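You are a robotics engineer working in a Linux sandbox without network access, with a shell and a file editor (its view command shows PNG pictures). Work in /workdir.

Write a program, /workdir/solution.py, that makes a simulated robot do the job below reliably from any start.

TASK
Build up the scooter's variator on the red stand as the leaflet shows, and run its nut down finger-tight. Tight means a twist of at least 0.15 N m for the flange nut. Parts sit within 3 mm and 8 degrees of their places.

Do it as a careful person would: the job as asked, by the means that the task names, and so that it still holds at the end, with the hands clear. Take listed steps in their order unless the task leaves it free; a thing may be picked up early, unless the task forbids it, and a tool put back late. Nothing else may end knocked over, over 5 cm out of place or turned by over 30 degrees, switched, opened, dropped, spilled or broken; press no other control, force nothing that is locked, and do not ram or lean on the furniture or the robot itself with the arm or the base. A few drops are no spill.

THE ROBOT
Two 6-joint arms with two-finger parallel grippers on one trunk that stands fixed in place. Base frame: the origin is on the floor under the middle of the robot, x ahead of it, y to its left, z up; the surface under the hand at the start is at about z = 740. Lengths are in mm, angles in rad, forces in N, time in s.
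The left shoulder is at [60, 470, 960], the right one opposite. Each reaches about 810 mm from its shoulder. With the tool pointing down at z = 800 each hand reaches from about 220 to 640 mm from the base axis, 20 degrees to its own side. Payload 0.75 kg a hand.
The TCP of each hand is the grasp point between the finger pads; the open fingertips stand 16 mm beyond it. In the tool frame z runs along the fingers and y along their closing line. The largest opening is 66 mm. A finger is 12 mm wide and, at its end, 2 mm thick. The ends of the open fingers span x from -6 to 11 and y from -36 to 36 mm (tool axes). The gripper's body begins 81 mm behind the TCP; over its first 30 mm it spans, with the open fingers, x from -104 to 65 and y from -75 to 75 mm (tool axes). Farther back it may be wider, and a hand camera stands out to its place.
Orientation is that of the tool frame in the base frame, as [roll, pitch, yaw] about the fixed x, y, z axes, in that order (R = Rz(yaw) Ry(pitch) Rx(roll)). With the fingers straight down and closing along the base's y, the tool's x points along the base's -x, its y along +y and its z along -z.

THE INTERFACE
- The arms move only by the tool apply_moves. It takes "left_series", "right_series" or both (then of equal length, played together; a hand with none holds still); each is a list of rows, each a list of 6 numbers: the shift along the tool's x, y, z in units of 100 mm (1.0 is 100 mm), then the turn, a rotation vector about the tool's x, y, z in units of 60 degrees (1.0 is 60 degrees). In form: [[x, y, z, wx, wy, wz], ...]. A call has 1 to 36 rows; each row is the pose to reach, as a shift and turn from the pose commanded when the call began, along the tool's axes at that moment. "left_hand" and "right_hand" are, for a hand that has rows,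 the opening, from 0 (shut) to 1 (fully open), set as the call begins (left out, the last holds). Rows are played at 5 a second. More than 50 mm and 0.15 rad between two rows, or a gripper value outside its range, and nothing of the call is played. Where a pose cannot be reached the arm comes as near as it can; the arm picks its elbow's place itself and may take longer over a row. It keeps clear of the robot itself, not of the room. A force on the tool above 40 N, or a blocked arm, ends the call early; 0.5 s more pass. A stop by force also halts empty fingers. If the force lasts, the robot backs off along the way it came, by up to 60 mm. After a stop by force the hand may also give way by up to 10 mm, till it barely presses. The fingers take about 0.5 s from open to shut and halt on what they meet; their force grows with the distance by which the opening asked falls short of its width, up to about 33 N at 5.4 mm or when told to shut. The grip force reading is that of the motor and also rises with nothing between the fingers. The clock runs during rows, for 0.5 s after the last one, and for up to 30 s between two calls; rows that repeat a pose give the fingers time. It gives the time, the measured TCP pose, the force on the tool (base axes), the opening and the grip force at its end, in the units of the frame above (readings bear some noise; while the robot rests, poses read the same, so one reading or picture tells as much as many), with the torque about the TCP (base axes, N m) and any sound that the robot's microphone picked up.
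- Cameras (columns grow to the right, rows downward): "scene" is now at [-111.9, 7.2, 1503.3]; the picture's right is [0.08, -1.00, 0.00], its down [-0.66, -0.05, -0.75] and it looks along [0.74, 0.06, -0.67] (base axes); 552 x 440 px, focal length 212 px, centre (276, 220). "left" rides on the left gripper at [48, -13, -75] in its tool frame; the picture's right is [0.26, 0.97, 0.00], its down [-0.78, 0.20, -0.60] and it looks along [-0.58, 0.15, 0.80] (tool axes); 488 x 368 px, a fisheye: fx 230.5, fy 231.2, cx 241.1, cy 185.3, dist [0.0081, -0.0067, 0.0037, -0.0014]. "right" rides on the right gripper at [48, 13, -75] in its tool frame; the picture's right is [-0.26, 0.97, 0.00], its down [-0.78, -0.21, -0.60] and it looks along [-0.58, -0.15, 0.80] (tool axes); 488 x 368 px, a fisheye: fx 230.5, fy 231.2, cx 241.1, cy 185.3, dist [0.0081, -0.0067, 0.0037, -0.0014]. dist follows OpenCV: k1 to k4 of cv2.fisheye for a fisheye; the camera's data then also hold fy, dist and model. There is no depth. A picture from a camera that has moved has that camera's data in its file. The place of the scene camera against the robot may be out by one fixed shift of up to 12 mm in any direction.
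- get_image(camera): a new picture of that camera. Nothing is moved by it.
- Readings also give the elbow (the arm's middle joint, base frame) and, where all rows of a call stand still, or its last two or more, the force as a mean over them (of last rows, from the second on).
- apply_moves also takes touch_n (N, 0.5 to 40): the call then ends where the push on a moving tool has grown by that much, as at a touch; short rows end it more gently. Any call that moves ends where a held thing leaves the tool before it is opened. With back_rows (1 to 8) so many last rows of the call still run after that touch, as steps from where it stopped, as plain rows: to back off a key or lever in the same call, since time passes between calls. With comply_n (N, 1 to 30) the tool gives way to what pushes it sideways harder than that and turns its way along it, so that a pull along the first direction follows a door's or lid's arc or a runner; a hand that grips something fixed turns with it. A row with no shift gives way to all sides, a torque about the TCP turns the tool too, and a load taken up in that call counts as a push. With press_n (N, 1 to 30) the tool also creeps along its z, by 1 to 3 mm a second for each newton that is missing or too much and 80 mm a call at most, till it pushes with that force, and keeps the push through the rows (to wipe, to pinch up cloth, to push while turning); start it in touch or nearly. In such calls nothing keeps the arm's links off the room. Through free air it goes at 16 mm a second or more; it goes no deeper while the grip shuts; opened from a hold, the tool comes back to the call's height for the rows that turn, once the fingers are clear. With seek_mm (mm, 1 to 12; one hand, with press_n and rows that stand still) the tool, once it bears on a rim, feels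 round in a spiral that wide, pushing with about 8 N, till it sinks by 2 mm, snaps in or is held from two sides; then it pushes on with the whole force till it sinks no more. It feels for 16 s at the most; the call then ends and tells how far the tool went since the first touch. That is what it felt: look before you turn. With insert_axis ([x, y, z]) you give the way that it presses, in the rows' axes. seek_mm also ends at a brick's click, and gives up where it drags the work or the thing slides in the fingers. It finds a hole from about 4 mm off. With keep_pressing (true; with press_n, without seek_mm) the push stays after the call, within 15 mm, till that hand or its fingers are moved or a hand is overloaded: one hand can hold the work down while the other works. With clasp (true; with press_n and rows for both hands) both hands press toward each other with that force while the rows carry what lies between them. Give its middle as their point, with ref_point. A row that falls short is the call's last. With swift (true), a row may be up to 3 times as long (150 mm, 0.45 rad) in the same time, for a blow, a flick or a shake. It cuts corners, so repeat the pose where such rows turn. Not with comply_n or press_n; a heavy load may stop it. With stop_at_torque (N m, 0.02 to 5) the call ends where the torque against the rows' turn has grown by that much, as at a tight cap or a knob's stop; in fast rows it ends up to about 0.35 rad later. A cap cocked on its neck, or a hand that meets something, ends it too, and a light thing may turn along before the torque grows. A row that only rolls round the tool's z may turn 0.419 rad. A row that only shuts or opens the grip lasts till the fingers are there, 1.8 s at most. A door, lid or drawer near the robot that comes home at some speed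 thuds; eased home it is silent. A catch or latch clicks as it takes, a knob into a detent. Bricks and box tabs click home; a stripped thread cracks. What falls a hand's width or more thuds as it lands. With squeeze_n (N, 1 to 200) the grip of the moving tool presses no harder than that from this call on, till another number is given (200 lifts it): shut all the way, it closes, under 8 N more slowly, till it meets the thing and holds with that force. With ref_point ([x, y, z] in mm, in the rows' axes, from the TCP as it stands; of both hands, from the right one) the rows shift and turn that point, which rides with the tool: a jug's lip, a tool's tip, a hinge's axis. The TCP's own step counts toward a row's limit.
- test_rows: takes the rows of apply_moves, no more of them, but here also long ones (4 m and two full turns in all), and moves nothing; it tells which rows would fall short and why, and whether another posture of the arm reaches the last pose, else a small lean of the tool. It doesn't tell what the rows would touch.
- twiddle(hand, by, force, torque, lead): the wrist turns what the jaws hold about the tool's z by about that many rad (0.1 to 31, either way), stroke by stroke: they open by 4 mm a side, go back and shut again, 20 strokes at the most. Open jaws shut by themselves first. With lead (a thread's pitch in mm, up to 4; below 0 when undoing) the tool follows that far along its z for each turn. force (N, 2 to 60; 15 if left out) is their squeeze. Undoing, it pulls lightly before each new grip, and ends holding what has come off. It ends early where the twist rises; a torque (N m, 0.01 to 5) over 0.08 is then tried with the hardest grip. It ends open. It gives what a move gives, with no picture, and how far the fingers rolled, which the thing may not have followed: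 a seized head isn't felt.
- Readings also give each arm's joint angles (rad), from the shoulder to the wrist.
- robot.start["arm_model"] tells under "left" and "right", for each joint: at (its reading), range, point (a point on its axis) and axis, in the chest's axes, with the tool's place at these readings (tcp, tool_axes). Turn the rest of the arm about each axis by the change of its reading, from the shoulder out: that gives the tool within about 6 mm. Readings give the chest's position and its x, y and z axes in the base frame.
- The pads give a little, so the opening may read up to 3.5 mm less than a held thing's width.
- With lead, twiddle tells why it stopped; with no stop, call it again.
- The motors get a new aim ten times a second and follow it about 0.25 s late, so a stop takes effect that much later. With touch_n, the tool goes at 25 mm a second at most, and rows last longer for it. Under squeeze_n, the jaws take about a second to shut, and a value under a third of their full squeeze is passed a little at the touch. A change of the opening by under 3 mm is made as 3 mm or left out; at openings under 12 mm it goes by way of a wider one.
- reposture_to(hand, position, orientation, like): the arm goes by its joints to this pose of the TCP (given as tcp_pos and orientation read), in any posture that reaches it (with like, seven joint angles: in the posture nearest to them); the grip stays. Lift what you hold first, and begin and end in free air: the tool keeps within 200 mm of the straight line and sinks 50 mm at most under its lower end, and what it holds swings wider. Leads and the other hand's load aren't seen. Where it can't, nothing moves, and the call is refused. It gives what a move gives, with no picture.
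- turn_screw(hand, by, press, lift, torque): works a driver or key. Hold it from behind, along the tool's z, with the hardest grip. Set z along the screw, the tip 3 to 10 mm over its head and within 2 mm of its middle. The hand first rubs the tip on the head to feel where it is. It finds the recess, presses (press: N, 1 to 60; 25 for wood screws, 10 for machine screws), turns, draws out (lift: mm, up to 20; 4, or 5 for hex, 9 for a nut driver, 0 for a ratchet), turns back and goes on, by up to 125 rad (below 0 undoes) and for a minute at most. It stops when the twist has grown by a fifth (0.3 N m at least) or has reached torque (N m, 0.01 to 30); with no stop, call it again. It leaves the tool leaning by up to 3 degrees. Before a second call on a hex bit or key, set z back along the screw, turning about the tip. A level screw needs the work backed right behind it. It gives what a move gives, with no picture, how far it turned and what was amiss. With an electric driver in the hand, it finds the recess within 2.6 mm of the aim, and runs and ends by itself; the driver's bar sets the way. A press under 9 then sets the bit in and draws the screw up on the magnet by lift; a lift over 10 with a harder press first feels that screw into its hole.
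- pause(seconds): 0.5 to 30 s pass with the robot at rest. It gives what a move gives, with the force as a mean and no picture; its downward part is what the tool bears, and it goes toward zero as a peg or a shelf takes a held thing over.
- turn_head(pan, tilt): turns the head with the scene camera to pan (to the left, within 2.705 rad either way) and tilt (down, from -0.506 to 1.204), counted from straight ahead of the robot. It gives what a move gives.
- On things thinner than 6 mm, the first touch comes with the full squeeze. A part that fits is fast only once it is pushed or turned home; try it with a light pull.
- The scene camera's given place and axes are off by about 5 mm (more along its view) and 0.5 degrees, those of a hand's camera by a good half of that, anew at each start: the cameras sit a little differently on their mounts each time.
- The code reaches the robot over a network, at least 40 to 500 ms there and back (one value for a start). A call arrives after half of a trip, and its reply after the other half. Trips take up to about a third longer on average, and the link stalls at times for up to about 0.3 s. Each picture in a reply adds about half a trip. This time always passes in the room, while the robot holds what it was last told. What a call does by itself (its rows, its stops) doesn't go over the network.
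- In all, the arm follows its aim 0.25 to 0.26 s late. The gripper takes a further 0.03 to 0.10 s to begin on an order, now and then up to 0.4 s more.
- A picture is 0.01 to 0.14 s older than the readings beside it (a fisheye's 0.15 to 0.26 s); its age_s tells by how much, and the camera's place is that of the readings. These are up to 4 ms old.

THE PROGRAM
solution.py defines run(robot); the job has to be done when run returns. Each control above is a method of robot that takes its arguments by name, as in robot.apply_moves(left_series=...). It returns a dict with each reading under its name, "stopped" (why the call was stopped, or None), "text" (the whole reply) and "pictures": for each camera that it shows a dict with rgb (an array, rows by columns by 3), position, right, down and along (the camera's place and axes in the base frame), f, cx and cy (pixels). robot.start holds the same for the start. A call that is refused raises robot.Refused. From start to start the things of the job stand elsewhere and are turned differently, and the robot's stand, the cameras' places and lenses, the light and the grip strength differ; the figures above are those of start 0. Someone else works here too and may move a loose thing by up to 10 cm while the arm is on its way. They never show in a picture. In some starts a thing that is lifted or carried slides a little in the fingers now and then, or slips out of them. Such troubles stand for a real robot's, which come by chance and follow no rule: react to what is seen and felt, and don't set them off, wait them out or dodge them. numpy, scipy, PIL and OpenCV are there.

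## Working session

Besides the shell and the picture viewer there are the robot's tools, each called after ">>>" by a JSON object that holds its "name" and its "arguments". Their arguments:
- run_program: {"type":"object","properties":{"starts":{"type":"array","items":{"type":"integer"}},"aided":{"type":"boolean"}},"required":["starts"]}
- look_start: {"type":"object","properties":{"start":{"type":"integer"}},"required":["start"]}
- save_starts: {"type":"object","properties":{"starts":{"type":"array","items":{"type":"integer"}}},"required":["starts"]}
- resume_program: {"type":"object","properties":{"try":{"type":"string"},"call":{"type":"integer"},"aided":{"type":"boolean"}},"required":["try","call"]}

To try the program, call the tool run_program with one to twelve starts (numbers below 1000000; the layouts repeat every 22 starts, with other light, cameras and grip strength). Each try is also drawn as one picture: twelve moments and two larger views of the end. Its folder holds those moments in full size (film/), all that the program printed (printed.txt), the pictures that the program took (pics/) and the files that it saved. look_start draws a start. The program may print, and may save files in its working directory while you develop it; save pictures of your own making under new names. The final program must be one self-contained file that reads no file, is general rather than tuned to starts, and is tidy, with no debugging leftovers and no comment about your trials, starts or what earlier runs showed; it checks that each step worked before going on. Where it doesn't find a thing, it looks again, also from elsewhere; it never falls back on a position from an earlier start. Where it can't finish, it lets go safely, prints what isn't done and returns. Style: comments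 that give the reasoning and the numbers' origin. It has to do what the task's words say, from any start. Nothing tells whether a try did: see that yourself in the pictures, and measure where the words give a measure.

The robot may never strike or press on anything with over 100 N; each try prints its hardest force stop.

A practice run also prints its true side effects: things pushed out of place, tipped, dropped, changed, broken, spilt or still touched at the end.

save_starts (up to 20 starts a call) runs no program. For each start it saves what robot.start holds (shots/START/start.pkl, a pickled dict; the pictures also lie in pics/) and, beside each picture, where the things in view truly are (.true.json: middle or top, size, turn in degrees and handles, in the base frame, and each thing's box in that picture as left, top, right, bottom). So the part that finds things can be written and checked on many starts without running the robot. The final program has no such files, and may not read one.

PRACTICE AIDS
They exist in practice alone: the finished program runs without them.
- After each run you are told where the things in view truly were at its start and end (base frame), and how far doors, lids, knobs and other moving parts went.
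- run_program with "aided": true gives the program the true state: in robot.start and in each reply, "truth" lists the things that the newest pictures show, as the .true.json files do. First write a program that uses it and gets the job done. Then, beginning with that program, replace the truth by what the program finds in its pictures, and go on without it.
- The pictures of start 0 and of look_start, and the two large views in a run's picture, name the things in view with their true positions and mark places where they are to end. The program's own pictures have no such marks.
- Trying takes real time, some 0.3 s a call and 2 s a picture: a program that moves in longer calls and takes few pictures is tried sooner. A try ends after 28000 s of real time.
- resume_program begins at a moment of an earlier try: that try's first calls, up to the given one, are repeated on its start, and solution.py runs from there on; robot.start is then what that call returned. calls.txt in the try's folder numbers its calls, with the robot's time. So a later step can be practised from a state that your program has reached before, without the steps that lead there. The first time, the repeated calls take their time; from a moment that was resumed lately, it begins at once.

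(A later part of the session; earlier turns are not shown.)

```bash
cd /workdir && sed -n 45,80p runs/049_start267/log.txt | cut -c1-220; echo ......; sed -n 200,222p runs/049_start267/log.txt | cut -c1-260
```

```text
  stand in 20 left 0.84 757 (-0.0 0.0 0.0 | 0.0 -0.0 0.0)
calibrated [ 1.4 -0.1 -0.1 -3.5  1.  -3.  -0.2  0.8  0.  -0.   0.  -0.2  0.5 -1.2 -1.  -0.1] rms 0.71 13
  examine 21 [('boss', '0.73', '[649.2 120.1 751.0 | z -0.00 -1.00 -0.00 yaw -3.3]'), ('boss', '0.49', '[638.8 121.9 754.3 | z -0.33 -0.89 0.33 yaw 52.7]')]
  examine 22 [('boss', '0.82', '[649.8 119.8 750.9 | z -0.06 -1.00 0.05 yaw 62.5]'), ('boss', '0.42', '[639.6 121.5 753.5 | z -0.32 -0.89 0.32 yaw 52.9]')]
plan boss cost 227 ('left', 22, 'lean 32', 29, False, '')
  pre-grasp 23 0.64 (-1.1 -0.1 0.4 | -0.7 0.0 1.9)
  at grasp (1.0 0.4 0.2 | -0.3 0.1 0.3)
  hold 24 w 20.9 0.75 0.75 84 (-0.7 0.3 -0.5 | 0.0 -2.1 -0.5)
  hold 25 w 20.9 0.66 0.66 82 (-0.7 0.2 0.6 | -0.0 -0.7 0.0)
   press 2 (1.1 -0.4 -2.3 | -0.1 -0.1 0.1) [-6.8, 6.4, 7.0]
  laid [336.4 269.3 750.4 | z -0.77 0.64 0.00 yaw -129.9] foot 739.5 lean 13
  examine 26 [('boss', '0.64', '[337.0 270.9 750.1 | z -0.77 0.64 0.02 yaw -130.8]'), ('boss', '0.39', '[332.3 270.0 755.8 | z 0.73 -0.63 0.28 yaw 135.0]')]
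  examine 27 [('boss', '0.64', '[336.7 271.0 750.5 | z -0.77 0.64 0.03 yaw -130.9]'), ('boss', '0.29', '[332.6 270.0 755.4 | z 0.72 -0.64 0.28 yaw 134.3]')]
plan boss cost 94 ('left', 22, 'lean 32', 34, False, '')
  pre-grasp 28 0.41 (-3.0 -1.2 -0.4 | 0.4 0.4 1.0)
  at grasp (-1.0 -0.4 -0.2 | 0.1 -0.3 0.0)
left arm stopped: stopped in row 8 (left hand): the held thing left the tool; the commanded pose is now the measured one
the boss is not in the fingers as planned
  examine 29 [('boss', '0.63', '[336.7 267.4 750.1 | z -0.78 0.62 0.03 yaw -128.5]'), ('boss', '0.37', '[332.3 266.9 757.7 | z 0.68 -0.56 0.47 yaw 137.4]')]
  examine 30 [('boss', '0.65', '[336.5 267.5 750.6 | z -0.78 0.62 0.03 yaw -128.4]'), ('boss', '0.30', '[332.3 266.6 758.2 | z 0.64 -0.56 0.52 yaw 136.5]')]
plan boss cost 110 ('left', 22, 'lean 36', 34, False, '')
a pose is out of reach
  stand in 31 left 0.87 755 (0.0 -0.0 -0.0 | -0.0 -0.0 0.0)
calibrated [ 1.4 -0.1 -0.1 -3.6  1.  -2.9 -0.2  0.7  0.  -0.   0.  -0.2  0.5 -1.2 -1.  -0.1] rms 0.69 14
[('plate', [469.0, -146.0, 763.0]), ('yellow', [570.0, -159.0, 757.0]), ('yellow', [571.0, 307.0, 757.0]), ('yellow', [597.0, -322.0, 748.0]), ('yellow', [548.0, 178.0, 757.0]), ('yellow', [647.0, -193.0, 757.0]), ('yell
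  examine 48 [('boss', '0.69', '[336.9 267.4 750.2 | z -0.78 0.63 0.03 yaw -128.9]'), ('boss', '0.41', '[324.2 275.0 761.9 | z -0.31 0.03 0.95 yaw -4.8]')]
  examine 49 [('boss', '0.65', '[336.5 267.5 750.8 | z -0.78 0.63 0.03 yaw -128.9]'), ('boss', '0.30', '[332.4 266.5 758.4 | z 0.69 -0.55 0.47 yaw 137.1]')]
plan boss cost 110 ('left', 22, 'lean 36', 34, False, '')
  pre-grasp 50 0.39 (1.6 3.8 -0.5 | 0.3 0.4 -0.5)
  at grasp (-0.3 -0.2 -0.3 | 0.1 -0.1 -0.0)
  hold 51 w 20.9 0.78 0.78 67 (2.4 0.7 0.2 | -1.2 2.0 0.9)
  hold 52 w 20.9 0.89 0.89 70 (0.1 -0.2 -0.5 | -0.4 -1.6 0.7)
   press 2 (0.5 0.1 -0.6 | -0.0 -0.2 -0.0) [-8.9, 3.6, 6.6]
  laid [337.6 271.0 760.8 | z -0.01 -0.00 1.00 yaw -59.9] foot 741.3 lean 55
  examine 53 [('boss', '0.63', '[336.1 271.5 759.8 | z -0.02 -0.01 1.00 yaw -60.0]'), ('boss', '0.51', '[345.0 268.3 761.2 | z -0.36 0.13 0.92 yaw -20.2]')]
  examine 54 [('boss', '0.68', '[336.6 271.3 758.5 | z -0.01 -0.01 1.00 yaw -60.0]'), ('boss', '0.36', '[333.0 266.8 760.4 | z 0.24 0.30 0.92 yaw -113.1]')]
......
  then (-1.4 -1.2 20.5 | -0.5 0.2 0.2) aim 22.5 [-5.7, -9.7, -0.1]
  hold 109 w 29.0 0.74 0.79 314 (-0.0 -0.0 0.0 | 0.0 -0.2 -0.0)
  stand in 109 right 0.84 176 (0.7 1.5 -0.1 | -0.0 0.2 -0.2)
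  down (-1.0 -0.3 1.0 | -0.4 0.2 -0.0) [-13.9, -23.0, 1.8]
  stand in 110 right 0.80 249 (0.0 0.1 0.3 | -0.1 -0.1 0.0)
  stand in 111 right 0.89 254 (0.6 0.8 -0.2 | -0.1 -0.1 -0.1)
  seat plate 0.70 0.75 746 [-0.0 0.5 60.0 | z -0.00 -0.00 1.00 yaw -120.1] (-0.4 -0.3 1.0 | -0.0 0.3 -0.1)
CHECKPOINT plate1 call 384 cpu 71
  examine 112 [('slide', '0.83', '[491.6 403.3 745.7 | z 0.35 0.94 -0.02 yaw -112.0]'), ('slide', '0.46', '[491.1 403.7 749.8 | z -0.94 0.34 0.01 yaw 70.3]')]
  examine 113 [('slide', '0.84', '[491.7 403.5 744.8 | z 0.36 0.93 -0.04 yaw -99.5]'), ('slide', '0.48', '[491.0 404.0 749.2 | z 0.94 -0.34 -0.03 yaw 70.0]')]
plan slide cost 197 ('left', 20, 'lean 18', 32, False, '')
  pre-grasp 114 0.76 (0.1 -1.4 -0.9 | -1.8 -3.0 1.2)
  at grasp (-1.0 -0.0 -3.1 | 0.1 -0.0 -0.1)
left arm stopped: stopped in row 1 (left hand): the force on the tool passed its limit at 40 N (the readings are from after the stop); the commanded pose is now the measured one
  hold 115 w 21.2 0.25 0.39 92 (-0.5 -0.8 0.2 | -0.1 -4.0 0.2)
  hold 116 w 21.2 0.00 0.12 92 (-0.5 -0.8 0.5 | -0.0 0.1 -0.2)
   press 2 (-0.2 0.0 -4.7 | -0.1 0.0 0.0) [-1.3, 1.9, 10.1]
  laid [335.6 271.3 743.4 | z -0.50 -0.87 -0.00 yaw 94.0] foot 737.3 lean 20
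  examine 118 [('slide', '0.46', '[600.9 206.1 755.8 | z 0.20 0.98 0.01 yaw -44.0]'), ('slide', '0.41', '[600.9 205.1 755.5 | z 0.21 0.98 -0.01 yaw -165.8]')]
  examine 119 [('slide', '0.70', '[598.9 205.6 758.1 | z 0.03 0.97 0.23 yaw -87.7]'), ('slide', '0.41', '[600.2 205.1 756.3 | z 0.18 0.98 0.05 yaw 104.6]')]
plan slide cost 92 ('left', 20, 'lean 37', 32, False, '')
  pre-grasp 120 0.80 (0.2 -1.2 -0.3 | 5.4 -1.4 2.5)
  at grasp (1.1 0.1 1.0 | 0.1 0.2 -0.1)
```

```bash
cd /workdir && sed -n 48,95p runs/049_start271/log.txt | cut -c1-220; echo ......; sed -n 272,322p runs/049_start274/log.txt | cut -c1-200
```

```text
  drag behind [-8.6  3.1 -0. ] [21.8, 7.7, -5.8] 24 (8.6 -3.1 0.7 | -0.9 -1.3 -1.7)
  drag behind [ 4.8 -4.  -0. ] [1.2, -17.1, 4.0] 18 (-4.8 4.0 1.0 | -0.8 -0.7 -1.3)
  stand in 24 right 0.87 763 (-0.0 -0.0 0.0 | -0.0 0.0 0.0)
calibrated [-1.2  0.3  0.1  4.5  0.7 -0.5  0.1  0.9  0.6  0.1 -0.1 -0.4 -0.1 -0.4 -1.5  0.7] rms 0.92 13
goal [335.  18.] [335.  18.] blocking []
drag left [335.  18.] lean 0
  stand in 25 left 0.95 711 (0.6 1.6 0.8 | -0.1 0.3 -0.1)
  drag behind [ 4.4  0.4 -0. ] [4.4, -27.0, -6.8] 28 (-4.4 -0.4 0.3 | -1.1 0.7 -1.2)
  stand in 26 left 0.90 758 (-0.0 0.0 0.0 | 0.0 0.0 -0.0)
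calibrated [-1.2  0.4 -0.2  4.6  0.8 -0.5  0.1  0.7  0.5  0.1 -0.2 -0.3 -0.1 -0.4 -1.5  0.7] rms 0.93 15
  examine 27 [('boss', '0.67', '[490.8 143.4 766.2 | z 0.01 0.02 1.00 yaw 1.7]'), ('boss', '0.58', '[497.2 139.0 769.8 | z -0.32 0.24 0.92 yaw -42.7]')]
  examine 28 [('boss', '0.70', '[490.0 143.1 767.1 | z -0.02 0.00 1.00 yaw 1.3]'), ('boss', '0.39', '[498.5 138.1 769.4 | z -0.39 0.28 0.88 yaw -42.3]')]
plan boss cost 1 ('left', 22, 'lean 1', 34, True, '')
  pre-grasp 29 0.79 (-0.2 0.6 0.5 | 0.2 0.6 0.0)
  at grasp (-0.9 0.4 -1.6 | 0.0 -0.1 0.1)
the boss is not in the fingers as planned
no boss is in sight
  stand in 31 left 0.89 756 (-0.0 0.0 0.0 | 0.0 0.0 0.0)
calibrated [-1.2  0.4 -0.2  4.6  0.8 -0.5  0.1  0.8  0.6  0.1 -0.2 -0.3 -0.1 -0.3 -1.5  0.7] rms 0.92 16
   boss [541.2 124.6 767.0 | z -0.01 0.02 1.00 yaw -1.9] 0.86 0.80 [0.64, 0.66, 0.67, 0.78, 0.82]
   boss [540.9 121.8 760.3 | z 0.07 -1.00 -0.05 yaw -97.4] 0.56 0.46 [0.06, 0.13, 0.19, 0.37, 0.57]
[('plate', [540.0, -247.0, 762.0]), ('yellow', [557.0, 69.0, 757.0]), ('yellow', [542.0, -343.0, 757.0]), ('yellow', [594.0, 268.0, 757.0]), ('yellow', [445.0, -356.0, 757.0]), ('yellow', [637.0, -200.0, 757.0]), ('yello
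  examine 48 [('boss', '0.70', '[542.0 124.5 765.3 | z 0.00 0.01 1.00 yaw -2.0]'), ('boss', '0.58', '[551.9 121.6 767.3 | z -0.42 0.09 0.90 yaw -30.7]')]
  examine 49 [('boss', '0.74', '[541.3 124.6 766.1 | z -0.02 -0.00 1.00 yaw -1.9]'), ('boss', '0.47', '[549.8 133.7 763.5 | z -0.39 -0.39 0.83 yaw 45.2]')]
plan boss cost 9 ('left', 22, 'lean 6', 34, True, '')
  pre-grasp 50 0.65 (0.8 0.3 -0.2 | -0.4 0.6 -0.1)
  at grasp (-0.5 0.7 1.0 | -0.1 0.1 -0.1)
  hold 51 w 20.7 0.88 0.88 90 (-0.2 -0.0 1.2 | 0.7 0.1 -0.1)
left arm stopped: stopped in row 5 (left hand): the held thing left the tool; the commanded pose is now the measured one
a part has slipped out of the left hand
  stand in 52 left 0.88 755 (-0.0 0.0 0.0 | 0.0 0.0 0.0)
calibrated [-1.2  0.4 -0.1  4.6  0.8 -0.5  0.1  0.8  0.6  0.2 -0.2 -0.3 -0.1 -0.3 -1.5  0.7] rms 0.91 17
   boss [536.8 120.3 768.2 | z 0.05 -0.01 1.00 yaw 2.9] 0.59 0.62 [0.6, 0.65, 0.67, 0.68]
   boss [546.3 106.2 760.0 | z 0.10 -0.99 0.03 yaw 94.1] 0.46 0.31 [-0.04, 0.02, 0.1, 0.18, 0.35]
[('plate', [540.0, -247.0, 762.0]), ('yellow', [557.0, 69.0, 757.0]), ('yellow', [542.0, -343.0, 757.0]), ('yellow', [594.0, 268.0, 757.0]), ('yellow', [445.0, -356.0, 757.0]), ('yellow', [637.0, -200.0, 757.0]), ('yello
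  examine 69 [('boss', '0.66', '[539.1 119.1 766.4 | z -0.00 0.00 1.00 yaw 3.0]'), ('boss', '0.58', '[546.5 115.8 772.8 | z -0.39 0.14 0.91 yaw -26.7]')]
  examine 70 [('boss', '0.69', '[538.9 119.2 766.2 | z -0.02 -0.00 1.00 yaw 3.0]'), ('boss', '0.37', '[560.4 103.6 767.7 | z -0.76 0.57 0.31 yaw -38.9]')]
plan boss cost 10 ('left', 22, 'lean 6', 34, True, '')
   arrived (-1.5 0.9 -6.3 | 0.6 0.5 0.4)
  pre-grasp 71 0.74 (0.7 0.2 -0.7 | -0.3 0.6 -0.1)
  at grasp (0.7 -0.1 1.1 | 0.1 0.3 0.1)
  hold 72 w 21.1 0.82 0.82 92 (-0.3 0.0 0.4 | 0.3 -0.4 -0.0)
  hold 73 w 21.1 0.74 0.74 92 (0.1 -0.0 -0.1 | 0.1 -0.1 -0.0)
  stand in 73 left 0.93 641 (-0.3 -0.4 0.2 | -0.1 0.1 -0.1)
  feel (0, 0) over (-0.1 0.5 72.8 | 0.2 0.2 -0.1) top 69.4
  then (-0.5 -0.1 63.1 | 0.0 -0.1 -0.2) aim 61.4 [2.6, -3.0, 3.3]
  down (0.1 -0.6 5.8 | 0.1 -0.1 -0.2) [1.4, -1.8, 4.1]
  stand in 74 left 0.93 649 (-0.3 -0.1 0.4 | -0.1 0.1 -0.1)
......
  stand in 127 right 0.90 237 (-0.0 -0.0 0.0 | -0.1 0.1 0.1)
calibrated [ 0.6 -0.3 -0.  -2.7 -0.2 -2.5  0.5  0.1 -0.9 -0.1  0.4  1.2  0.8  0.3  0.6 -0.7] rms 0.69 14
[('yellow', [443.0, -322.0, 757.0])]
  stand in 144 left 0.85 200 (0.0 -1.6 -0.8 | -0.0 0.0 -0.0)
  stand in 145 left 0.87 203 (-0.5 -0.2 -0.6 | 0.2 -0.0 -0.7)
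  seat slide 0.75 0.86 125 [-24.9 43.2 57.4 | z -0.01 -0.01 1.00 yaw 120.1] (-0.2 -0.0 0.1 | -0.9 -0.5 0.1)
  seat slide 0.72 0.67 155 [-25.5 -43.4 57.5 | z 0.00 -0.01 1.00 yaw -121.3] (0.3 -0.4 0.2 | -0.6 0.6 -1.3)
  seat slide 0.82 0.86 181 [50.0 -0.2 58.3 | z -0.02 -0.03 1.00 yaw -1.2] (0.0 -0.2 1.0 | 1.5 -1.4 -1.1)
  examine 146 [('nut', '0.77', '[442.6 -323.3 756.1 | z -0.02 0.01 1.00 yaw 19.4]'), ('nut', '0.45', '[440.1 -324.3 754.8 | z 0.01 -0.00 -1.00 yaw -9.3]')]
plan nut cost 2 ('right', 19, 'lean 1', 31, True, '')
  pre-grasp 147 0.64 (0.0 0.4 0.5 | 0.2 -0.0 0.1)
  at grasp (-0.6 0.6 0.8 | 0.1 -0.0 0.3)
  hold 148 w 17.9 0.71 0.81 113 (-0.5 -0.0 1.2 | -0.1 -0.3 -0.2)
  hold 149 w 17.9 0.64 0.78 113 (0.4 0.1 -0.5 | 0.2 0.6 0.0)
  stand in 149 right 0.94 218 (-0.0 -0.0 0.1 | -0.0 0.2 -0.6)
  feel (0, 0) over (0.4 -0.7 21.3 | -0.4 0.1 0.1) top 17.5
  then (0.3 0.1 9.9 | 0.0 0.3 -0.1) aim 9.5 [1.1, 1.4, 8.6]
  stand in 150 right 0.92 232 (-0.2 0.3 0.8 | -0.2 0.3 -0.1)
  nut 0.70 [0.2 0.5 81.3 | z -0.00 0.00 1.00 yaw 94.7]
  stroke q5 2.87 w 17.9 [0.16, -0.21, 0.04] False
  stand in 151 right 0.93 228 (-0.2 0.3 1.0 | 0.2 0.1 -0.6)
  nut 0.64 [0.1 0.7 79.8 | z -0.00 0.01 1.00 yaw 94.5]
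  stroke q5 2.87 w 17.9 [0.0, -0.07, 0.1] False
  stand in 152 right 0.92 224 (-0.0 -0.2 1.1 | 0.2 0.1 -0.4)
  nut 0.69 [0.2 0.7 78.8 | z -0.00 0.01 1.00 yaw 94.5]
  stroke q5 2.87 w 17.9 [-0.19, 0.2, 0.03] False
  stand in 153 right 0.91 220 (-0.1 -0.5 1.2 | 0.2 0.1 -0.2)
  nut 0.70 [0.1 0.6 77.6 | z -0.01 0.01 1.00 yaw 94.8]
  stroke q5 2.87 w 17.9 [0.21, -0.14, 0.05] False
  stand in 154 right 0.93 223 (-0.1 -0.3 1.0 | 0.3 0.1 -0.2)
  nut 0.62 [0.0 0.7 76.6 | z -0.01 0.00 1.00 yaw 95.3]
  stroke q5 2.87 w 17.9 [-0.17, 0.18, 0.06] False
  stand in 155 right 0.86 216 (-1.1 -4.3 1.2 | 0.2 0.3 -1.5)
  nut 0.68 [0.1 0.5 75.4 | z -0.01 0.01 1.00 yaw 96.4]
  stroke q5 2.87 w 17.9 [-0.09, -0.04, 0.05] False
  stand in 156 right 0.89 218 (-0.7 -1.9 0.9 | 0.1 0.2 -0.5)
  nut 0.66 [0.1 0.4 74.3 | z -0.00 0.01 1.00 yaw 96.4]
right arm stopped: stopped in row 14 (right hand): the torque grew by the amount asked; the commanded pose is now the measured one
  stroke q5 1.65 w 17.9 [0.21, -0.1, -0.26] True
  stand in 157 right 0.46 219 (-1.0 -10.2 -1.2 | -0.0 -0.0 0.9)
  nut 0.51 [0.3 0.9 72.3 | z -0.01 0.00 1.00 yaw 164.1]
right arm stopped: stopped in row 6 (right hand): the torque grew by the amount asked; the commanded pose is now the measured one
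  stroke q5 -2.45 w 18.1 [0.09, 0.1, 0.01] True
  stand in 158 right 0.62 204 (-0.8 -6.9 -1.0 | -0.2 0.0 -0.3)
  nut 0.60 [0.2 0.8 75.9 | z 0.00 -0.01 1.00 yaw 43.7]
right arm stopped: stopped in row 4 (right hand): the torque grew by the amount asked; the commanded pose is now the measured one
  stroke q5 -2.45 w 18.1 [0.36, -0.04, -0.06] True
  stand in 159 right 0.91 204 (-1.1 -4.5 0.9 | 0.1 0.3 -3.1)
  nut 0.63 [0.4 0.3 73.8 | z 0.00 -0.01 1.00 yaw 44.9]
the variator is built and its nut is tight
room 13.820999999999998 15.0
```

```bash
cd /workdir && cat src/i_grasp.py
```

```text
# ---------------------------------------------------------------- choosing grasps

PAD = np.array([3.0, 0, 11])  # the spot of the pads that is laid on a part (tool frame)
# Where each part belongs, in the stand's frame.
SEATS = {"boss": [shift(z=33)],
         "roller": [T @ shift(33.7, 0, 41) @ rx(PI / 2) for T in CHANNELS],
         "plate": [T @ shift(z=59) for T in RIBS],
         "slide": [T @ shift(50, 0, 57.3) for T in RIBS],
         "nut": [shift(z=72)]}
# How far the tool may lean (degrees) as it builds a part in, and how high over the seat it starts.
LEAN = {"boss": 21, "roller": 36, "plate": 11, "slide": 11, "nut": 3}
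ENTRY = {"boss": 78, "roller": 30, "plate": 38, "slide": 18, "nut": 25}


def lean(T):
    return np.arccos(np.clip(-T[2, 2], -1, 1)) / DEG


def pinches(kind):
    """Closing direction, point between the pads, width, and whether it serves to build in."""
    x, y, z = np.eye(3)
    across = ring(1, 0, 24)[:12]
    return {"boss": [(a, h * z, 22, h != 0) for a in across for h in (12, 0, -12)],
            "roller": [(z, 0 * z, 15, True)] + [(a, 0 * z, 20, False) for a in across],
            "plate": [(a, 3.5 * z, 30, True) for a in across],
            "nut": [(a, 2.2 * z, 19, True) for a in across[2::4]]
            + [(a, 2.2 * z, 21.8, False) for a in across[::4]],
            "slide": [(y, 5 * z, 20, True), (x, 2 * z, 12, False), (z, 0 * z, 18.8, False)],
            "stand": [(a, 50 * z, 12, False) for a in across]}[kind]


class Grasp:
    """The tool's pose T in the part's frame, and the part's width there."""

    def __init__(self, T, width, builds, rough=False):
        self.T, self.width, self.builds, self.rough = T, width, builds, rough
        self.seen = False  # whether the last picture showed the part in the fingers that way

    def holds(self, opening):
        """Whether fingers that halted at this opening have the part; the pads give up to 3.5 mm."""
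        return (8 if self.rough else self.width - 4.5) < opening < self.width + 2.5

    def moved(self, T):
        return Grasp(self.T @ T, self.width, self.builds, self.rough)


@functools.lru_cache(None)
def grasps(kind):
    """Each pinch of a part, approached from all round in steps of 5 degrees."""
    found = []
    for closing, point, width, builds in pinches(kind):
        first = -UP if closing[2] == 0 else np.array([1.0, 0, 0])
        for y, angle in itertools.product((closing, -closing), range(0, 360, 5)):
            T = pose(point, np.c_[np.cross(y, first), y, first]) @ ry(angle * DEG)
            # The nut has to lie on the tool's axis, which is what the wrist turns about.
            T = T @ pose(-PAD * [kind != "nut", 1, 1])
            # The boss is built in by the end that is nearer to the hand.
            found.append(Grasp(T, width, builds and (kind != "boss" or T[2, 2] * point[2] < 0)))
    return found


def rough_grasps(kind, T):
    """Grasps that take no notice of a part's faces: good enough to bring it to a better place."""
    corners = SHAPES[kind].corners @ T[:3, :3].T
    found = []
    for yaw, slant, angle in itertools.product(range(0, 360, 15), (0, -14, 14), range(-50, 51, 10)):
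        R = rz(yaw * DEG) @ rx(slant * DEG) @ ry(angle * DEG) @ DOWN
        width = np.ptp(corners @ R[:3, 1])
        if width < 45:
            found.append(Grasp(inv(T) @ pose(T[:3, 3]) @ R @ pose(-PAD), width, False, True))
    return found


def turns_needed(kind, up):
    """How many quarter turns a part with this direction up is from the way it goes in."""
    if SYMMETRY[kind] == 0:
        up = np.array([norm(up[:2]), 0, abs(up[2])])
    return max(RESTS[kind], key=lambda rest: unit(rest[0]) @ up)[1] if kind != "nut" else \
        round(np.arccos(np.clip(up[2], -1, 1)) / (PI / 2))


def posture_cost(arm, T, lift):
    """The awkwardness of a tool pose that is also needed so much higher; inf if out of reach."""
    q = arm.joints(T, 0.03)
    if q is None or arm.joints(shift(z=lift) @ T) is None:
        return np.inf
    wrist = T[:3, 3] - WRIST * T[:3, 2]
    if norm((wrist - SHOULDER[arm.hand])[:2]) < 190:  # the arm would fold onto itself
        return np.inf
    spare = np.minimum(q - LOWEST, HIGHEST - q)
    return 40 * np.maximum(0.3 - spare, 0).sum() + 1.5 * abs(q[5])


def room_cost(room):
    """Under 2.5 mm of room costs more and more; a little less than none is a mere brush."""
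    return 3 * max(2.5 - room, 0) ** 2 if room > -4 else np.inf


class Planner:
    """Chooses how to take a part, and where it then goes: to its seat, or to a better place."""

    def __init__(self, bench, arms):
        self.bench, self.arms = bench, arms
        self.shunned = []  # places where a part could not be set down

    def free_seats(self, kind):
        return [T for T in SEATS[kind]
                if all(norm((T - taken)[:3, 3]) > 15 for taken in self.bench.seats(kind))]

    def seating(self, arm, kind, grasp, solids):
        """The cost of building a part in with this grasp, and its best pose on the stand."""
        options = []
        for seat, spin in itertools.product(self.free_seats(kind), lookalikes(kind)):
            T = self.bench.stand @ seat @ spin @ grasp.T
            # The plate is too thin to count for much in the clearance, but it stops the fingertips.
            stopped = kind == "slide" and carry(T, TIPS)[:, 2].min() < TABLE + PLATE_TOP - 2.5
            if lean(T) < LEAN[kind] and not stopped:
                cost = posture_cost(arm, T, ENTRY[kind]) + 0.5 * lean(T)
                options.append((cost, seat @ spin, T))
        best = np.inf, None
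        for cost, seat, T in sorted(options, key=lambda option: option[0]):
            if cost >= best[0]:
                break
            cost += room_cost(self.bench.clearance(shift(z=2.5) @ T, grasp.width + 4, solids))
            best = min(best, (cost, seat), key=lambda option: option[0])
        return best

    def spots(self, arm, part, keep_clear=()):
        """Bare places on the mat where the hand has room and reaches down upright, best first."""
        size = SHAPES[part.kind].radius
        others = [(T[:2, 3], 95 if shape is STAND else shape.radius)
                  for shape, T in self.bench.solids(part)[len(self.bench.fixtures):]]
        others += [(p, 95) for p in keep_clear] + [(p, 10) for p in self.shunned]
        found = []
        for x, y in itertools.product(range(290, 480, 15), range(120, 470, 15)):
            p = np.array([x, arm.side * y, TABLE])
            if norm((p - SHOULDER[arm.hand])[:2]) < 530 and x - size > 245 \
                    and self.bench.floor(p + ring(size + 15, 0, 16)).max() == TABLE:
                room = min([norm(p[:2] - other) - r - size for other, r in others] + [70])
                if room > 22:
                    found.append((0.1 * abs(x - 330) + 0.04 * abs(y - 270) - 0.6 * room, p))
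        found.sort(key=lambda item: item[0])
        apart = []
        for _, p in found:
            if len(apart) < 5 and all(norm(p - other) > 40 for other in apart):
                apart.append(p)
        return apart

    def layings(self, kind, grasp):
        """Attitudes in which this grasp can set a part down: cost, turns left, attitude."""
        closing, approach = grasp.T[:3, 1], grasp.T[:3, 2]
        ups = [unit(up) for up, _ in RESTS[kind]]
        if kind in ("boss", "roller", "nut"):  # these lie on any side
            side = np.cross(closing, UP) if abs(closing[2]) < 0.7 else approach * [1, 1, 0]
            ups = [UP, -UP, unit(side), -unit(side)]
        for up in ups:
            if abs(up @ closing) < 0.26 and up @ approach < -0.45:
                R = upright(up)
                angle = lean(R @ grasp.T)
                # Let go up to 12 degrees askew, a part rights itself, and the hand leans less.
                for less in (0, 6, 12) if angle > 25 else (0,):
                    tipped = turn(unit(np.cross((R @ grasp.T)[:3, 2], -UP)) * less * DEG) @ R
                    yield 0.3 * angle + 0.6 * less, turns_needed(kind, up), tipped

    def laying(self, arm, part, grasp, spots, solids):
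        """The cost of setting a part down with this grasp, and its best pose on the mat."""
        best = np.inf, None
        ways = sorted(self.layings(part.kind, grasp), key=lambda way: way[0] + 100 * way[1])
        for cost, turns, R in ways:
            height = UP * foot(SHAPES[part.kind], R)
            for (rank, p), yaw in itertools.product(enumerate(spots), range(0, 360, 20)):
                T = pose(p + height) @ rz(yaw * DEG) @ R
                total = cost + 100 * turns + 2 * rank
                if total < best[0]:
                    total += posture_cost(arm, T @ grasp.T, 35)
                if total < best[0] and turns == 1 and SYMMETRY[part.kind]:
                    # The grasp that is to stand it up will have to lean in from its top.
                    onward = pose(T[:3, 3]) @ rz(heading(T[:, 2])) @ ry(50 * DEG) @ DOWN
                    total += sum(min(posture_cost(arm, onward @ rz(a), 30), 20) for a in (0, PI))
                if total < best[0]:
                    total += room_cost(self.bench.clearance(T @ grasp.T, grasp.width + 10, solids))
                best = min(best, (total, T), key=lambda option: option[0])
        return best

    def picks(self, T, choice):
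        """The grasps of a part at T that an arm reaches, cheapest first."""
        found = []
        for grasp in choice:
            tool = T @ grasp.T
            slant = np.arcsin(min(abs(tool[2, 1]), 1)) / DEG
            if lean(tool) < 56 and slant < 46:
                for arm in self.arms:
                    cost = posture_cost(arm, tool, 30) + 0.3 * lean(tool) + 0.6 * slant
                    if cost < np.inf and arm.joints(tool @ shift(z=-30)) is not None:
                        found.append((cost, arm, grasp))
        return sorted(found, key=lambda item: item[0])

    def fit_in(self, T, grasp, solids):
        """The cost of getting the fingers round a part, the grasp as it fits, and the opening."""
        best = np.inf, None, None
        for back, play in itertools.product((0, 1.5, 3), (12, 7)):
            cost = 2.5 * back + 12 - play
            if cost < best[0]:
                shorter = grasp.moved(shift(z=-back))
                cost += room_cost(min(self.bench.clearance(T @ shorter.T @ shift(z=-away),
                                                           grasp.width + play, solids)
                                      for away in (0, 15)))
                best = min(best, (cost, shorter, grasp.width + play), key=lambda option: option[0])
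        return best

    def plan(self, part, build=True, keep_clear=()):
        """Arm, grasp, opening, and whether the part can go straight to its seat; or None."""
        kind, solids = part.kind, self.bench.solids(part)
        spots = {arm: self.spots(arm, part, keep_clear) for arm in self.arms}
        best, picks = (np.inf, None), self.picks(part.T, grasps(kind))
        ready = build and turns_needed(kind, part.T[2, :3]) == 0
        # A detour by the mat costs 60, and 100 more for each turn that is left after it.
        for way, extra in ("direct", 0), ("by the mat", 60), ("rough", 110):
            direct = way == "direct"
            if extra >= best[0] or direct and not ready:
                continue
            if way == "rough":
                picks = self.picks(part.T, rough_grasps(kind, part.T))
            for cost, arm, grasp in picks:
                if direct and not grasp.builds:
                    continue
                cost += extra + 25 * sum(part.like_a_miss(part.T @ grasp.T))
                least = 0 if direct else min(
                    [c + 100 * left for c, left, _ in self.layings(kind, grasp)] + [np.inf])
                if cost + least >= best[0]:
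                    continue
                more, grasp, opening = self.fit_in(part.T, grasp, solids)
                if cost + more + least >= best[0]:
                    continue
                if direct:
                    more += self.seating(arm, kind, grasp, solids)[0]
                else:
                    more += self.laying(arm, part, grasp, spots[arm], solids)[0]
                best = min(best, (cost + more, (arm, grasp, opening, direct)), key=lambda o: o[0])
        print("plan %s cost %.0f" % (part.kind, best[0]), best[1] and (best[1][0].hand, round(best[1][1].width, 1), "lean %.0f" % lean(part.T @ best[1][1].T), round(best[1][2]), best[1][3], "rough" * best[1][1].rough))  #D
        return best[1]
```

```bash
cd /workdir && cat src/e_arm.py
```

```text
# ---------------------------------------------------------------- arms

SHOULDER = {"left": np.array([60, 470, 960.0]), "right": np.array([60, -470, 960.0])}
# Link lengths and the upper arm's built-in bend, worked out from robot.start["arm_model"].
UPPER, FORE, WRIST, BEND = 305.9, 300.0, 199.7, 0.1974
# Joint ranges of that model, less a margin; the elbow also stays clear of full stretch.
LOWEST = np.array([-2.9, -1.7, 0.42, -2.9, 0.12, -2.93])
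HIGHEST = np.array([2.9, 1.2, 2.9, 2.9, 2.12, 2.93])
DOWN = ry(PI)  # fingers straight down, closing along the base's y
# The middle of the gripper's body. By test_rows, the robot keeps it ahead of x = 250 when low.
BODY = np.array([-30, 0, -110.0])
# Reading minus command (rad) of each joint after it has turned up (row 0) or down (row 1), and
# what the shoulder adds per mm of the wrist's reach. Fitted to readings; good to about 1 mm.
LAG = np.array([[-1.3, -7.9, -0.5, -0.7, -1.8, -2.3], [1.6, 2.3, 13.5, 2.7, 3.5, 0.5]]) * 1e-3
SAG = np.array([[0, 0.026, 0, 0, 0, 0], [0, 0.093, 0, 0, 0, 0]]) * 1e-3


def forward(hand, q):
    upper = pose(SHOULDER[hand]) @ rz(q[0])
    elbow = carry(upper @ ry(q[1] + BEND), UPPER * UP)
    fore = pose(elbow) @ rz(q[0]) @ ry(q[1] + q[2]) @ shift(z=FORE)
    return fore @ rz(q[3]) @ ry(q[4]) @ rz(q[5]) @ shift(z=WRIST)


def backward(hand, T):
    """The six joint angles for a tool pose, elbow up; None where it is out of reach."""
    w = T[:3, 3] - WRIST * T[:3, 2] - SHOULDER[hand]
    d = norm(w)
    if not 100 < d < UPPER + FORE:
        return None
    swing, slope = heading(w), np.arctan2(norm(w[:2]), w[2])
    lift = slope - np.arccos((UPPER ** 2 + d * d - FORE ** 2) / (2 * UPPER * d)) - BEND
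    fold = slope + np.arccos((FORE ** 2 + d * d - UPPER ** 2) / (2 * FORE * d)) - lift
    M = (rz(swing) @ ry(lift + fold))[:3, :3].T @ T[:3, :3]
    return np.array([swing, lift, fold, heading(M[:, 2]), np.arccos(np.clip(M[2, 2], -1, 1)),
                     np.arctan2(M[2, 1], -M[2, 0])])


def within(q, margin=0.0):
    return q is not None and bool(np.all(q > LOWEST + margin) and np.all(q < HIGHEST - margin))


def camera_pose(picture):
    u, _, v = np.linalg.svd(np.c_[picture["right"], picture["down"], picture["along"]])
    return pose(picture["position"], u @ v)


class Arm:
    """One arm, moved in true poses: the joints' offsets and their friction are allowed for."""

    def __init__(self, robot, hand):
        self.robot, self.hand = robot, hand
        self.side = 1 if hand == "left" else -1
        self.held = None  # (shape, its pose in the tool's frame)
        self.note(robot.start)
        self.command, self.command_known = self.read, False
        self.extra_lag = np.zeros((2, 6))  # what the last free moves showed beyond LAG and SAG
        # True minus read joint angles, and the gripper's shift off the wrist's axis: calibrate().
        self.offset, self.flange = np.zeros(6), np.zeros(2)
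        picture = robot.start["pictures"][hand]
        self.mount = self.told_mount = inv(forward(hand, self.read)) @ camera_pose(picture)
        self.mat = None  # the bench mat's colour as this camera shows it

    def note(self, reply):
        """Take in the readings of a reply."""
        self.reply = reply
        R = Rotation.from_euler("xyz", reply[self.hand + "_orientation"]).as_matrix()
        self.read = backward(self.hand, pose(reply[self.hand + "_tcp_pos"], R))
        self.width = reply[self.hand + "_width"]
        if reply.get("stopped"):
            print(f"{self.hand} arm stopped: {reply['stopped']}")
            self.command, self.command_known = self.read, False
        if self.held and self.width < 4:
            self.held = None
            raise Trouble(f"a part has slipped out of the {self.hand} hand")

    @property
    def q(self):
        return self.read + self.offset

    @property
    def tool(self):
        return self.at(self.q)

    def at(self, q):
        return forward(self.hand, q) @ shift(*self.flange)

    def joints(self, T, margin=0.0):
        """True joint angles for a true tool pose; None where the arm cannot take it."""
        x, _, z = carry(T, BODY)
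        if x < 257 + 100 * margin and z < 930:
            return None
        q = backward(self.hand, T @ shift(*-self.flange))
        return q if q is not None and within(q - self.offset, margin) else None

    def lag(self, q):
        reach = UPPER * np.sin(q[1] + BEND) + FORE * np.sin(q[1] + q[2])
        return LAG + SAG * reach + self.extra_lag

    def anchor(self):
        """Rows count from the last command, which a stop or a press leaves unknown.

        It is set anew in the middle of each joint's friction, so that the arm stays where it is.
        """
        if self.command_known:
            return
        self.command = self.read
        for q in self.read - self.lag(self.read).mean(0), self.read:
            T = forward(self.hand, q)
            try:
                reply = self.robot.reposture_to(
                    hand=self.hand, position=T[:3, 3].tolist(),
                    orientation=Rotation.from_matrix(T[:3, :3]).as_euler("xyz").tolist(),
                    like=self.reply[self.hand + "_joint angles"])
            except self.robot.Refused:
                continue
            self.command, self.command_known = q, True
            return self.note(reply)

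    def send(self, commands, opening=None, **options):
        """Play joint commands as rows, in as many calls as they need. False after a stop."""
        if opening is not None:
            options[self.hand + "_hand"] = float(np.clip(opening / 66, 0, 1))
        while commands:
            start = inv(forward(self.hand, self.command))
            rows = [gap(start @ forward(self.hand, q), np.eye(4)) for q in commands[:36]]
            # A rotation vector jumps at half a turn, so a call ends before that.
            n = next((i for i, row in enumerate(rows) if norm(row[3:]) > 2.8), len(rows))
            rows = np.array(rows[:n]) / [100, 100, 100, PI / 3, PI / 3, PI / 3]
            self.command, commands = commands[n - 1], commands[n:]
            self.note(self.robot.apply_moves(**{self.hand + "_series": rows.tolist()}, **options))
            if self.reply["stopped"]:
                return False
        return True

    def follow(self, path, step=36.0, free=True, **options):
        """Run through true joint positions, leading each joint's command by its friction."""
        if not path:
            return False
        self.anchor()
        if step > 20:  # a long way; what was learnt here holds less at its end
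            self.extra_lag /= 2
        commands, here, way = [self.command], self.read, np.full(6, -1)
        for q in np.array(path) - self.offset:
            moving = np.abs(q - here) > 1.2e-3  # less is lost in the readings' noise
            way = np.where(moving, q < here, way)
            here = np.where(moving, q, here)
            last = commands[-1]
            aim = np.where(moving, q - self.lag(q)[way, range(6)], last)
            # Rows may be 50 mm and 0.15 rad long.
            for n in itertools.count(1):
                stops = [last + (aim - last) * i / n for i in range(n + 1)]
                poses = [forward(self.hand, stop) for stop in stops]
                gaps = [gap(b, a) for a, b in zip(poses, poses[1:])]
                if all(norm(d[:3]) < step and norm(d[3:]) < 0.14 for d in gaps):
                    break
            commands += stops[1:]
        rows = self.braked(commands) if step > 20 else commands[1:]
        done = self.send(rows + commands[-1:], **options)
        _LAGS.append(dict(hand=self.hand, way=way.copy(), read=self.read, command=self.command, commands=np.array(commands), step=step, free=free, done=done, lag=self.lag(self.read), held=bool(self.held), goal=path[-1] - self.offset))  #D
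        if done and free:
            surprise = self.read - self.command - self.lag(self.read)
            surprise *= way == np.array([[0], [1]])
            most = 0.012  # rad, about as much as the friction itself; more is a touch
            self.extra_lag = np.clip(self.extra_lag + 0.4 * surprise.clip(-most, most), -most, most)
        return done

    def braked(self, commands):
        """The same way in rows that shorten toward its end.

        A sudden halt would carry the joints through their friction, up to 17 mm too low.
        """
        rows, left = [], 0.0
        for b, a in zip(commands[::-1], commands[-2::-1]):
            d = gap(forward(self.hand, b), forward(self.hand, a))
            length, done = max(norm(d[:3]), 100 * norm(d[3:])), 0.0
            while done < length:
                rows.append(b + (a - b) * done / length)
                done += 2 + 0.5 * (left + done)
            left += length
        return rows[::-1]

    def line(self, T, start=None, spacing=8.0):
        """Joint positions along the straight line to T, cut short where the reach ends."""
        start = self.tool if start is None else start
        d = gap(T, start)
        n = int(max(norm(d[:3]) / spacing, norm(d[3:]) / 0.1)) + 1
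        path = [self.joints(nudge(start, d * (i + 1) / n), -0.07) for i in range(n)]
        return list(itertools.takewhile(lambda q: q is not None, path))

    def glide(self, T, spacing=8.0, **options):
        """Move straight and slowly; short rows keep the joints calm where they turn back."""
        return self.follow(self.line(T, spacing=spacing), step=10.0, **options)

    def withdraw(self, T):
        """Draw back to T; a part that is left behind may stop the move, so it is taken up again."""
        return any(self.glide(T, free=False) for _ in range(3))

    def settle(self, T, mm=1.2, tries=3):
        """Aim again till the readings agree: each aim scatters by about a millimetre."""
        for _ in range(tries):
            d = gap(T, self.tool)
            if norm(d[:2]) < mm and abs(d[2]) < 1.5 * mm and norm(d[3:]) < 0.6 * mm * DEG:
                break
            if not self.glide(T):
                return False
        return True

    def grip(self, opening, **options):
        self.anchor()
        return self.send([self.command] * 2, opening=opening, **options)

    def press(self, newtons, rows, **options):
        """Bear straight down with a set force; the robot itself moves the command for that."""
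        before = self.tool  #D
        done = self.send([self.command] * rows, press_n=newtons,
                         insert_axis=(-self.tool[2, :3]).tolist(), **options)
        self.command_known = False
        print("   press", newtons, D6(gap(self.tool, before)), self.reply[self.hand + "_wrist_force"])  #D
        return done

    def roll(self, angle, step, **options):
        """Turn the wrist alone, as far as its range goes. False after a stop."""
        angle = np.clip(self.read[5] + angle, LOWEST[5] + 0.05, HIGHEST[5] - 0.05) - self.read[5]
        turns = np.linspace(0, angle, int(abs(angle) / step) + 2)[1:]
        done = self.send([self.command + a * np.eye(6)[5] for a in turns], **options)
        self.command_known &= "press_n" not in options
        return done

    def look(self):
        picture = self.robot.get_image(camera=self.hand)["pictures"][self.hand]
        read = backward(self.hand, camera_pose(picture) @ inv(self.told_mount))
        return HandView(picture, self, read)

    def find_fingers(self, views):
        """The camera sits off its told place, most along its view; the fingers show how far."""
        axes = self.told_mount
        starts = [pose(axes[:3, :3] @ d) for d in
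                  itertools.product((-5, 0, 5), (-5, 0, 5), range(-18, 19, 3))]
        fits = []
        for view in views:
            plain, shape = View(view.picture, axes), finger_shape(view.width)
            fits.append(max((fit_edges([plain], shape, T, spread((4, 4, 8), 0.25, axes),
                                       (12, 8, 6, 4, 3, 2), np.eye(4)) for T in starts),
                            key=lambda fit: fit.agree))
        good = max(fit.agree for fit in fits) - 0.05
        d = np.median([gap(fit.T, np.eye(4)) for fit in fits if fit.agree > good], 0)
        self.mount = inv(nudge(np.eye(4), d)) @ self.told_mount
        print(self.hand, "fingers", d * [1, 1, 1, 57, 57, 57], [round(float(f.agree), 2) for f in fits])  #D


class HandView(View):
    """A hand camera's picture; its place follows the arm's calibration as that improves."""

    def __init__(self, picture, arm, read):
        super().__init__(picture, None)
        self.picture, self.arm, self.read = picture, arm, read
        self.width, self.held = arm.width, arm.held
        self.fingers = finger_shape(arm.width)
        self.place()
        dev_view(self)  #D

    def place(self):
        self.tool = self.arm.at(self.read + self.arm.offset)
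        self.T = self.tool @ self.arm.mount
        self.screens = [(self.fingers, self.tool)]
        if self.held:
            self.screens.append((self.held[0], self.tool @ self.held[1]))
        return self


class Sighting:
    """The stand as one picture showed it, kept in the camera's frame."""

    def __init__(self, view, fit, stay):
        self.arm, self.read, self.stay = view.arm, view.read, stay
        self.seen = inv(view.T) @ fit.T
        axes = np.kron(np.eye(2), view.T[:3, :3])
        # Beyond the fit's own scatter: the joints' play, and 0.5 % of the range from blur.
        ray = self.seen[:3, 3]
        scatter = axes.T @ np.linalg.inv(fit.information + spread(50, 20)) @ axes
        scatter += np.linalg.inv(spread(0.4, 0.15))
        scatter[:3, :3] += 0.005 ** 2 * np.outer(ray, ray)
        self.whiten = np.linalg.inv(np.linalg.cholesky(scatter))


def calibrate(arms, sightings):
    """Find the arms' errors under which all pictures show one level stand on the bench.

    Returns the stand's pose during its last stay (it gets a new pose each time it is moved).
    """
    stays = sorted({s.stay for s in sightings})

    def camera(s, x):
        errors = x[:16].reshape(2, 8)[arms.index(s.arm)]
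        return forward(s.arm.hand, s.read + errors[:6]) @ shift(*errors[6:]) @ s.arm.mount

    def stand(x, stay):
        px, py, yaw = x[16:].reshape(-1, 3)[stays.index(stay)]
        return shift(px, py, TABLE) @ rz(yaw)

    # The readings' 2 to 6 degrees of error lie mostly in the two rolls of the wrist.
    sigma = np.tile([*np.radians([0.5, 0.4, 0.4, 1.8, 0.8, 3.0]), 1.2, 1.2], 2)

    def misfit(x):
        return np.concatenate([x[:16] / sigma] + [
            s.whiten @ gap(inv(camera(s, x)) @ stand(x, s.stay), s.seen) for s in sightings])

    x = np.concatenate([np.r_[arm.offset, arm.flange] for arm in arms])
    for stay in stays:
        s = [s for s in sightings if s.stay == stay][-1]
        T = camera(s, x) @ s.seen
        x = np.r_[x, T[:2, 3], heading(T[:, 0])]
    x = least_squares(misfit, x, method="lm", max_nfev=6 * len(x)).x
    x = least_squares(misfit, x, loss="soft_l1", x_scale="jac", max_nfev=15).x  # less for outliers
    for arm, errors in zip(arms, x[:16].reshape(2, 8)):
        arm.offset, arm.flange = errors[:6], errors[6:]
    print("calibrated", x[:16] / np.tile([DEG] * 6 + [1, 1], 2), "rms", np.sqrt(np.mean(misfit(x) ** 2)).round(2), len(sightings))  #D
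    return stand(x, stays[-1])
```

```bash
cd /workdir && ls runs/049_start267 | head -20; sed -n 384,412p runs/049_start267/calls.txt | cut -c1-260; cat devhook.py | head -80
```

```text
boss1.ck
calls.txt
film
film.png
lags.pkl
log.txt
pics
plate1.ck
printed.txt
roller1.ck
roller2.ck
roller3.ck
roller4.ck
roller5.ck
roller6.ck
slide1.ck
slide2.ck
slide3.ck
solution.py
survey.ck
384 838.1 s get_image
385 842.1 s apply_moves
386 842.3 s get_image
387 847.5 s apply_moves
388 847.6 s get_image
389 857.8 s apply_moves
390 860.2 s apply_moves
391 860.4 s get_image
392 862.1 s apply_moves
393 863.5 s apply_moves
394 864.6 s apply_moves
395 865.6 s apply_moves
396 866.6 s apply_moves
397 867.5 s apply_moves
398 868.9 s reposture_to
399 870.9 s apply_moves
400 871.0 s get_image
401 876.6 s apply_moves
402 881.5 s apply_moves
403 884.1 s apply_moves
404 884.3 s get_image
405 886.2 s apply_moves
406 888.2 s apply_moves
407 889.1 s reposture_to
408 890.3 s apply_moves
409 892.4 s apply_moves
410 896.6 s apply_moves
411 896.7 s get_image
412 900.7 s apply_moves
import pickle as _pk, os as _os
np.set_printoptions(suppress=True, linewidth=200, precision=1)
_VIEWS=[]; _LAGS=[]; _LAST={}
def dev_view(v):
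    v.index=len(_VIEWS); v.truth=_LAST.get('truth'); v.call=_LAST.get('n'); v.marks=[]
    r=copy.copy(v); r.rgb=r.grains=r.screens=r.fingers=None; r.picture=dict(v.picture,rgb=np.asarray(v.picture['rgb'],np.uint8)); _VIEWS.append(r)
def dev_dump(job=None,name='views.pkl'):
    out=[]
    for v in _VIEWS:
        held=None
        if v.held: held=([k for k,s in SHAPES.items() if s is v.held[0]][0],v.held[1])
        out.append(dict(pic=v.picture,hand=v.arm.hand,read=v.read,width=v.width,held=held,T=v.T,tool=v.tool,marks=getattr(v,'marks',[]),offset=v.arm.offset,flange=v.arm.flange,mount=v.arm.mount,told=v.arm.told_mount,truth=v.truth,call=v.call))
    _pk.dump(out,open(name,'wb')); _pk.dump(_LAGS,open('lags.pkl','wb'))
def dev_mark(v,kind,T,label=''):
    v.marks.append((kind,inv(v.T)@T,label))
def P6(T):
    return '[%.1f %.1f %.1f | z %.2f %.2f %.2f yaw %.1f]'%(*T[:3,3],*T[:3,2],heading(T[:,0])/DEG)
def D6(d):
    return '(%.1f %.1f %.1f | %.1f %.1f %.1f)'%(*d[:3],*(d[3:]/DEG))
class Counter:
    def __init__(s,r,n=0): s.__dict__.update(r=r,n=n)
    def __getattr__(s,k):
        a=getattr(s.r,k)
        if k in('start','Refused') or not callable(a): return a
        def f(*x,**y):
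            s.__dict__['n']+=1
            r=a(*x,**y); _LAST.update(truth=r.get('truth'),n=s.n)
            return r
        return f
def _shape_state(s): return s.__dict__
def dev_save(w,name,**extra):
    st=dict(n=w.robot.n,goal=w.goal,home=w.home,stay=w.stay,sweeps=w.sweeps,extra=extra,
      arms=[{k:v for k,v in a.__dict__.items() if k not in('robot','reply','held')} for a in w.arms],
      bench={k:v for k,v in w.bench.__dict__.items() if k not in('parts','fixtures')},
      parts=[dict(p.__dict__) for p in w.bench.parts],fixtures=[(s.__dict__,T) for s,T in w.bench.fixtures],
      sightings=[dict(s.__dict__,arm=s.arm.hand) for s in w.sightings])
    _pk.dump(st,open(name+'.ck','wb')); print('CHECKPOINT',name,'call',w.robot.n,'cpu %.0f'%__import__('time').process_time())
def _make(cls,d):
    o=cls.__new__(cls); o.__dict__.update(d); return o
def dev_load(cls,robot,path):
    st=_pk.load(open(path,'rb')); w=cls.__new__(cls); w.robot=robot=Counter(robot,st['n']); w.stay=st['stay']; w.sweeps=st.get('sweeps',1); w.carried=None
    w.arms=[_make(Arm,dict(d,robot=robot,held=None)) for d in st['arms']]
    for a in w.arms:
        if a.hand+'_tcp_pos' in robot.start: a.note(robot.start)
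    w.bench=_make(Bench,st['bench']); w.bench.parts=[_make(Part,d) for d in st['parts']]; w.bench.fixtures=[(_make(Shape,d),T) for d,T in st['fixtures']]
    w.sightings=[_make(Sighting,dict(d,arm=w.arms[HANDS.index(d['arm'])])) for d in st['sightings']]
    w.planner=Planner(w.bench,w.arms); w.goal=st.get("goal"); w.home=st.get("home"); w.extra=st['extra']
    return w
PATIENCE=2300
import builtins as _b, sys as _sys
def print(*a):
    if _os.getcwd()!='/workdir':
        with open('log.txt','a') as f: _b.print(*a,file=f)
        if _sys._getframe(1).f_code.co_name in('run','assemble','recover','take','inspect') and not str(a[0]).startswith(' '): _b.print(*a)
    else: _b.print(*a)
```

```bash
cd /workdir && grep -n "\.grip(" src/*.py | cut -c1-150; cat edit.py
```

```text
src/j_job.py:308:        arm.grip(0)
src/j_job.py:325:        arm.grip(opening)
src/k_steps.py:99:        arm.grip(0)
src/k_steps.py:407:        arm.grip(grasp.width + (5 if kind == "roller" else 8))
src/k_steps.py:436:        arm.grip(0)
src/k_steps.py:450:            arm.grip(34)
src/k_steps.py:477:                arm.grip(arm.width + 6)
def sub(path, old, new):
    path='/workdir/src/'+path+'.py'
    s=open(path).read()
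    assert s.count(old)==1, (path, old, s.count(old))
    open(path,'w').write(s.replace(old,new))
def between(path, start, end, new):
    path='/workdir/src/'+path+'.py'
    s=open(path).read()
    assert s.count(start)==1, (path, start, s.count(start))
    i=s.index(start); j=s.index(end,i+1) if end else len(s)
    open(path,'w').write(s[:i]+new+s[j:])
```

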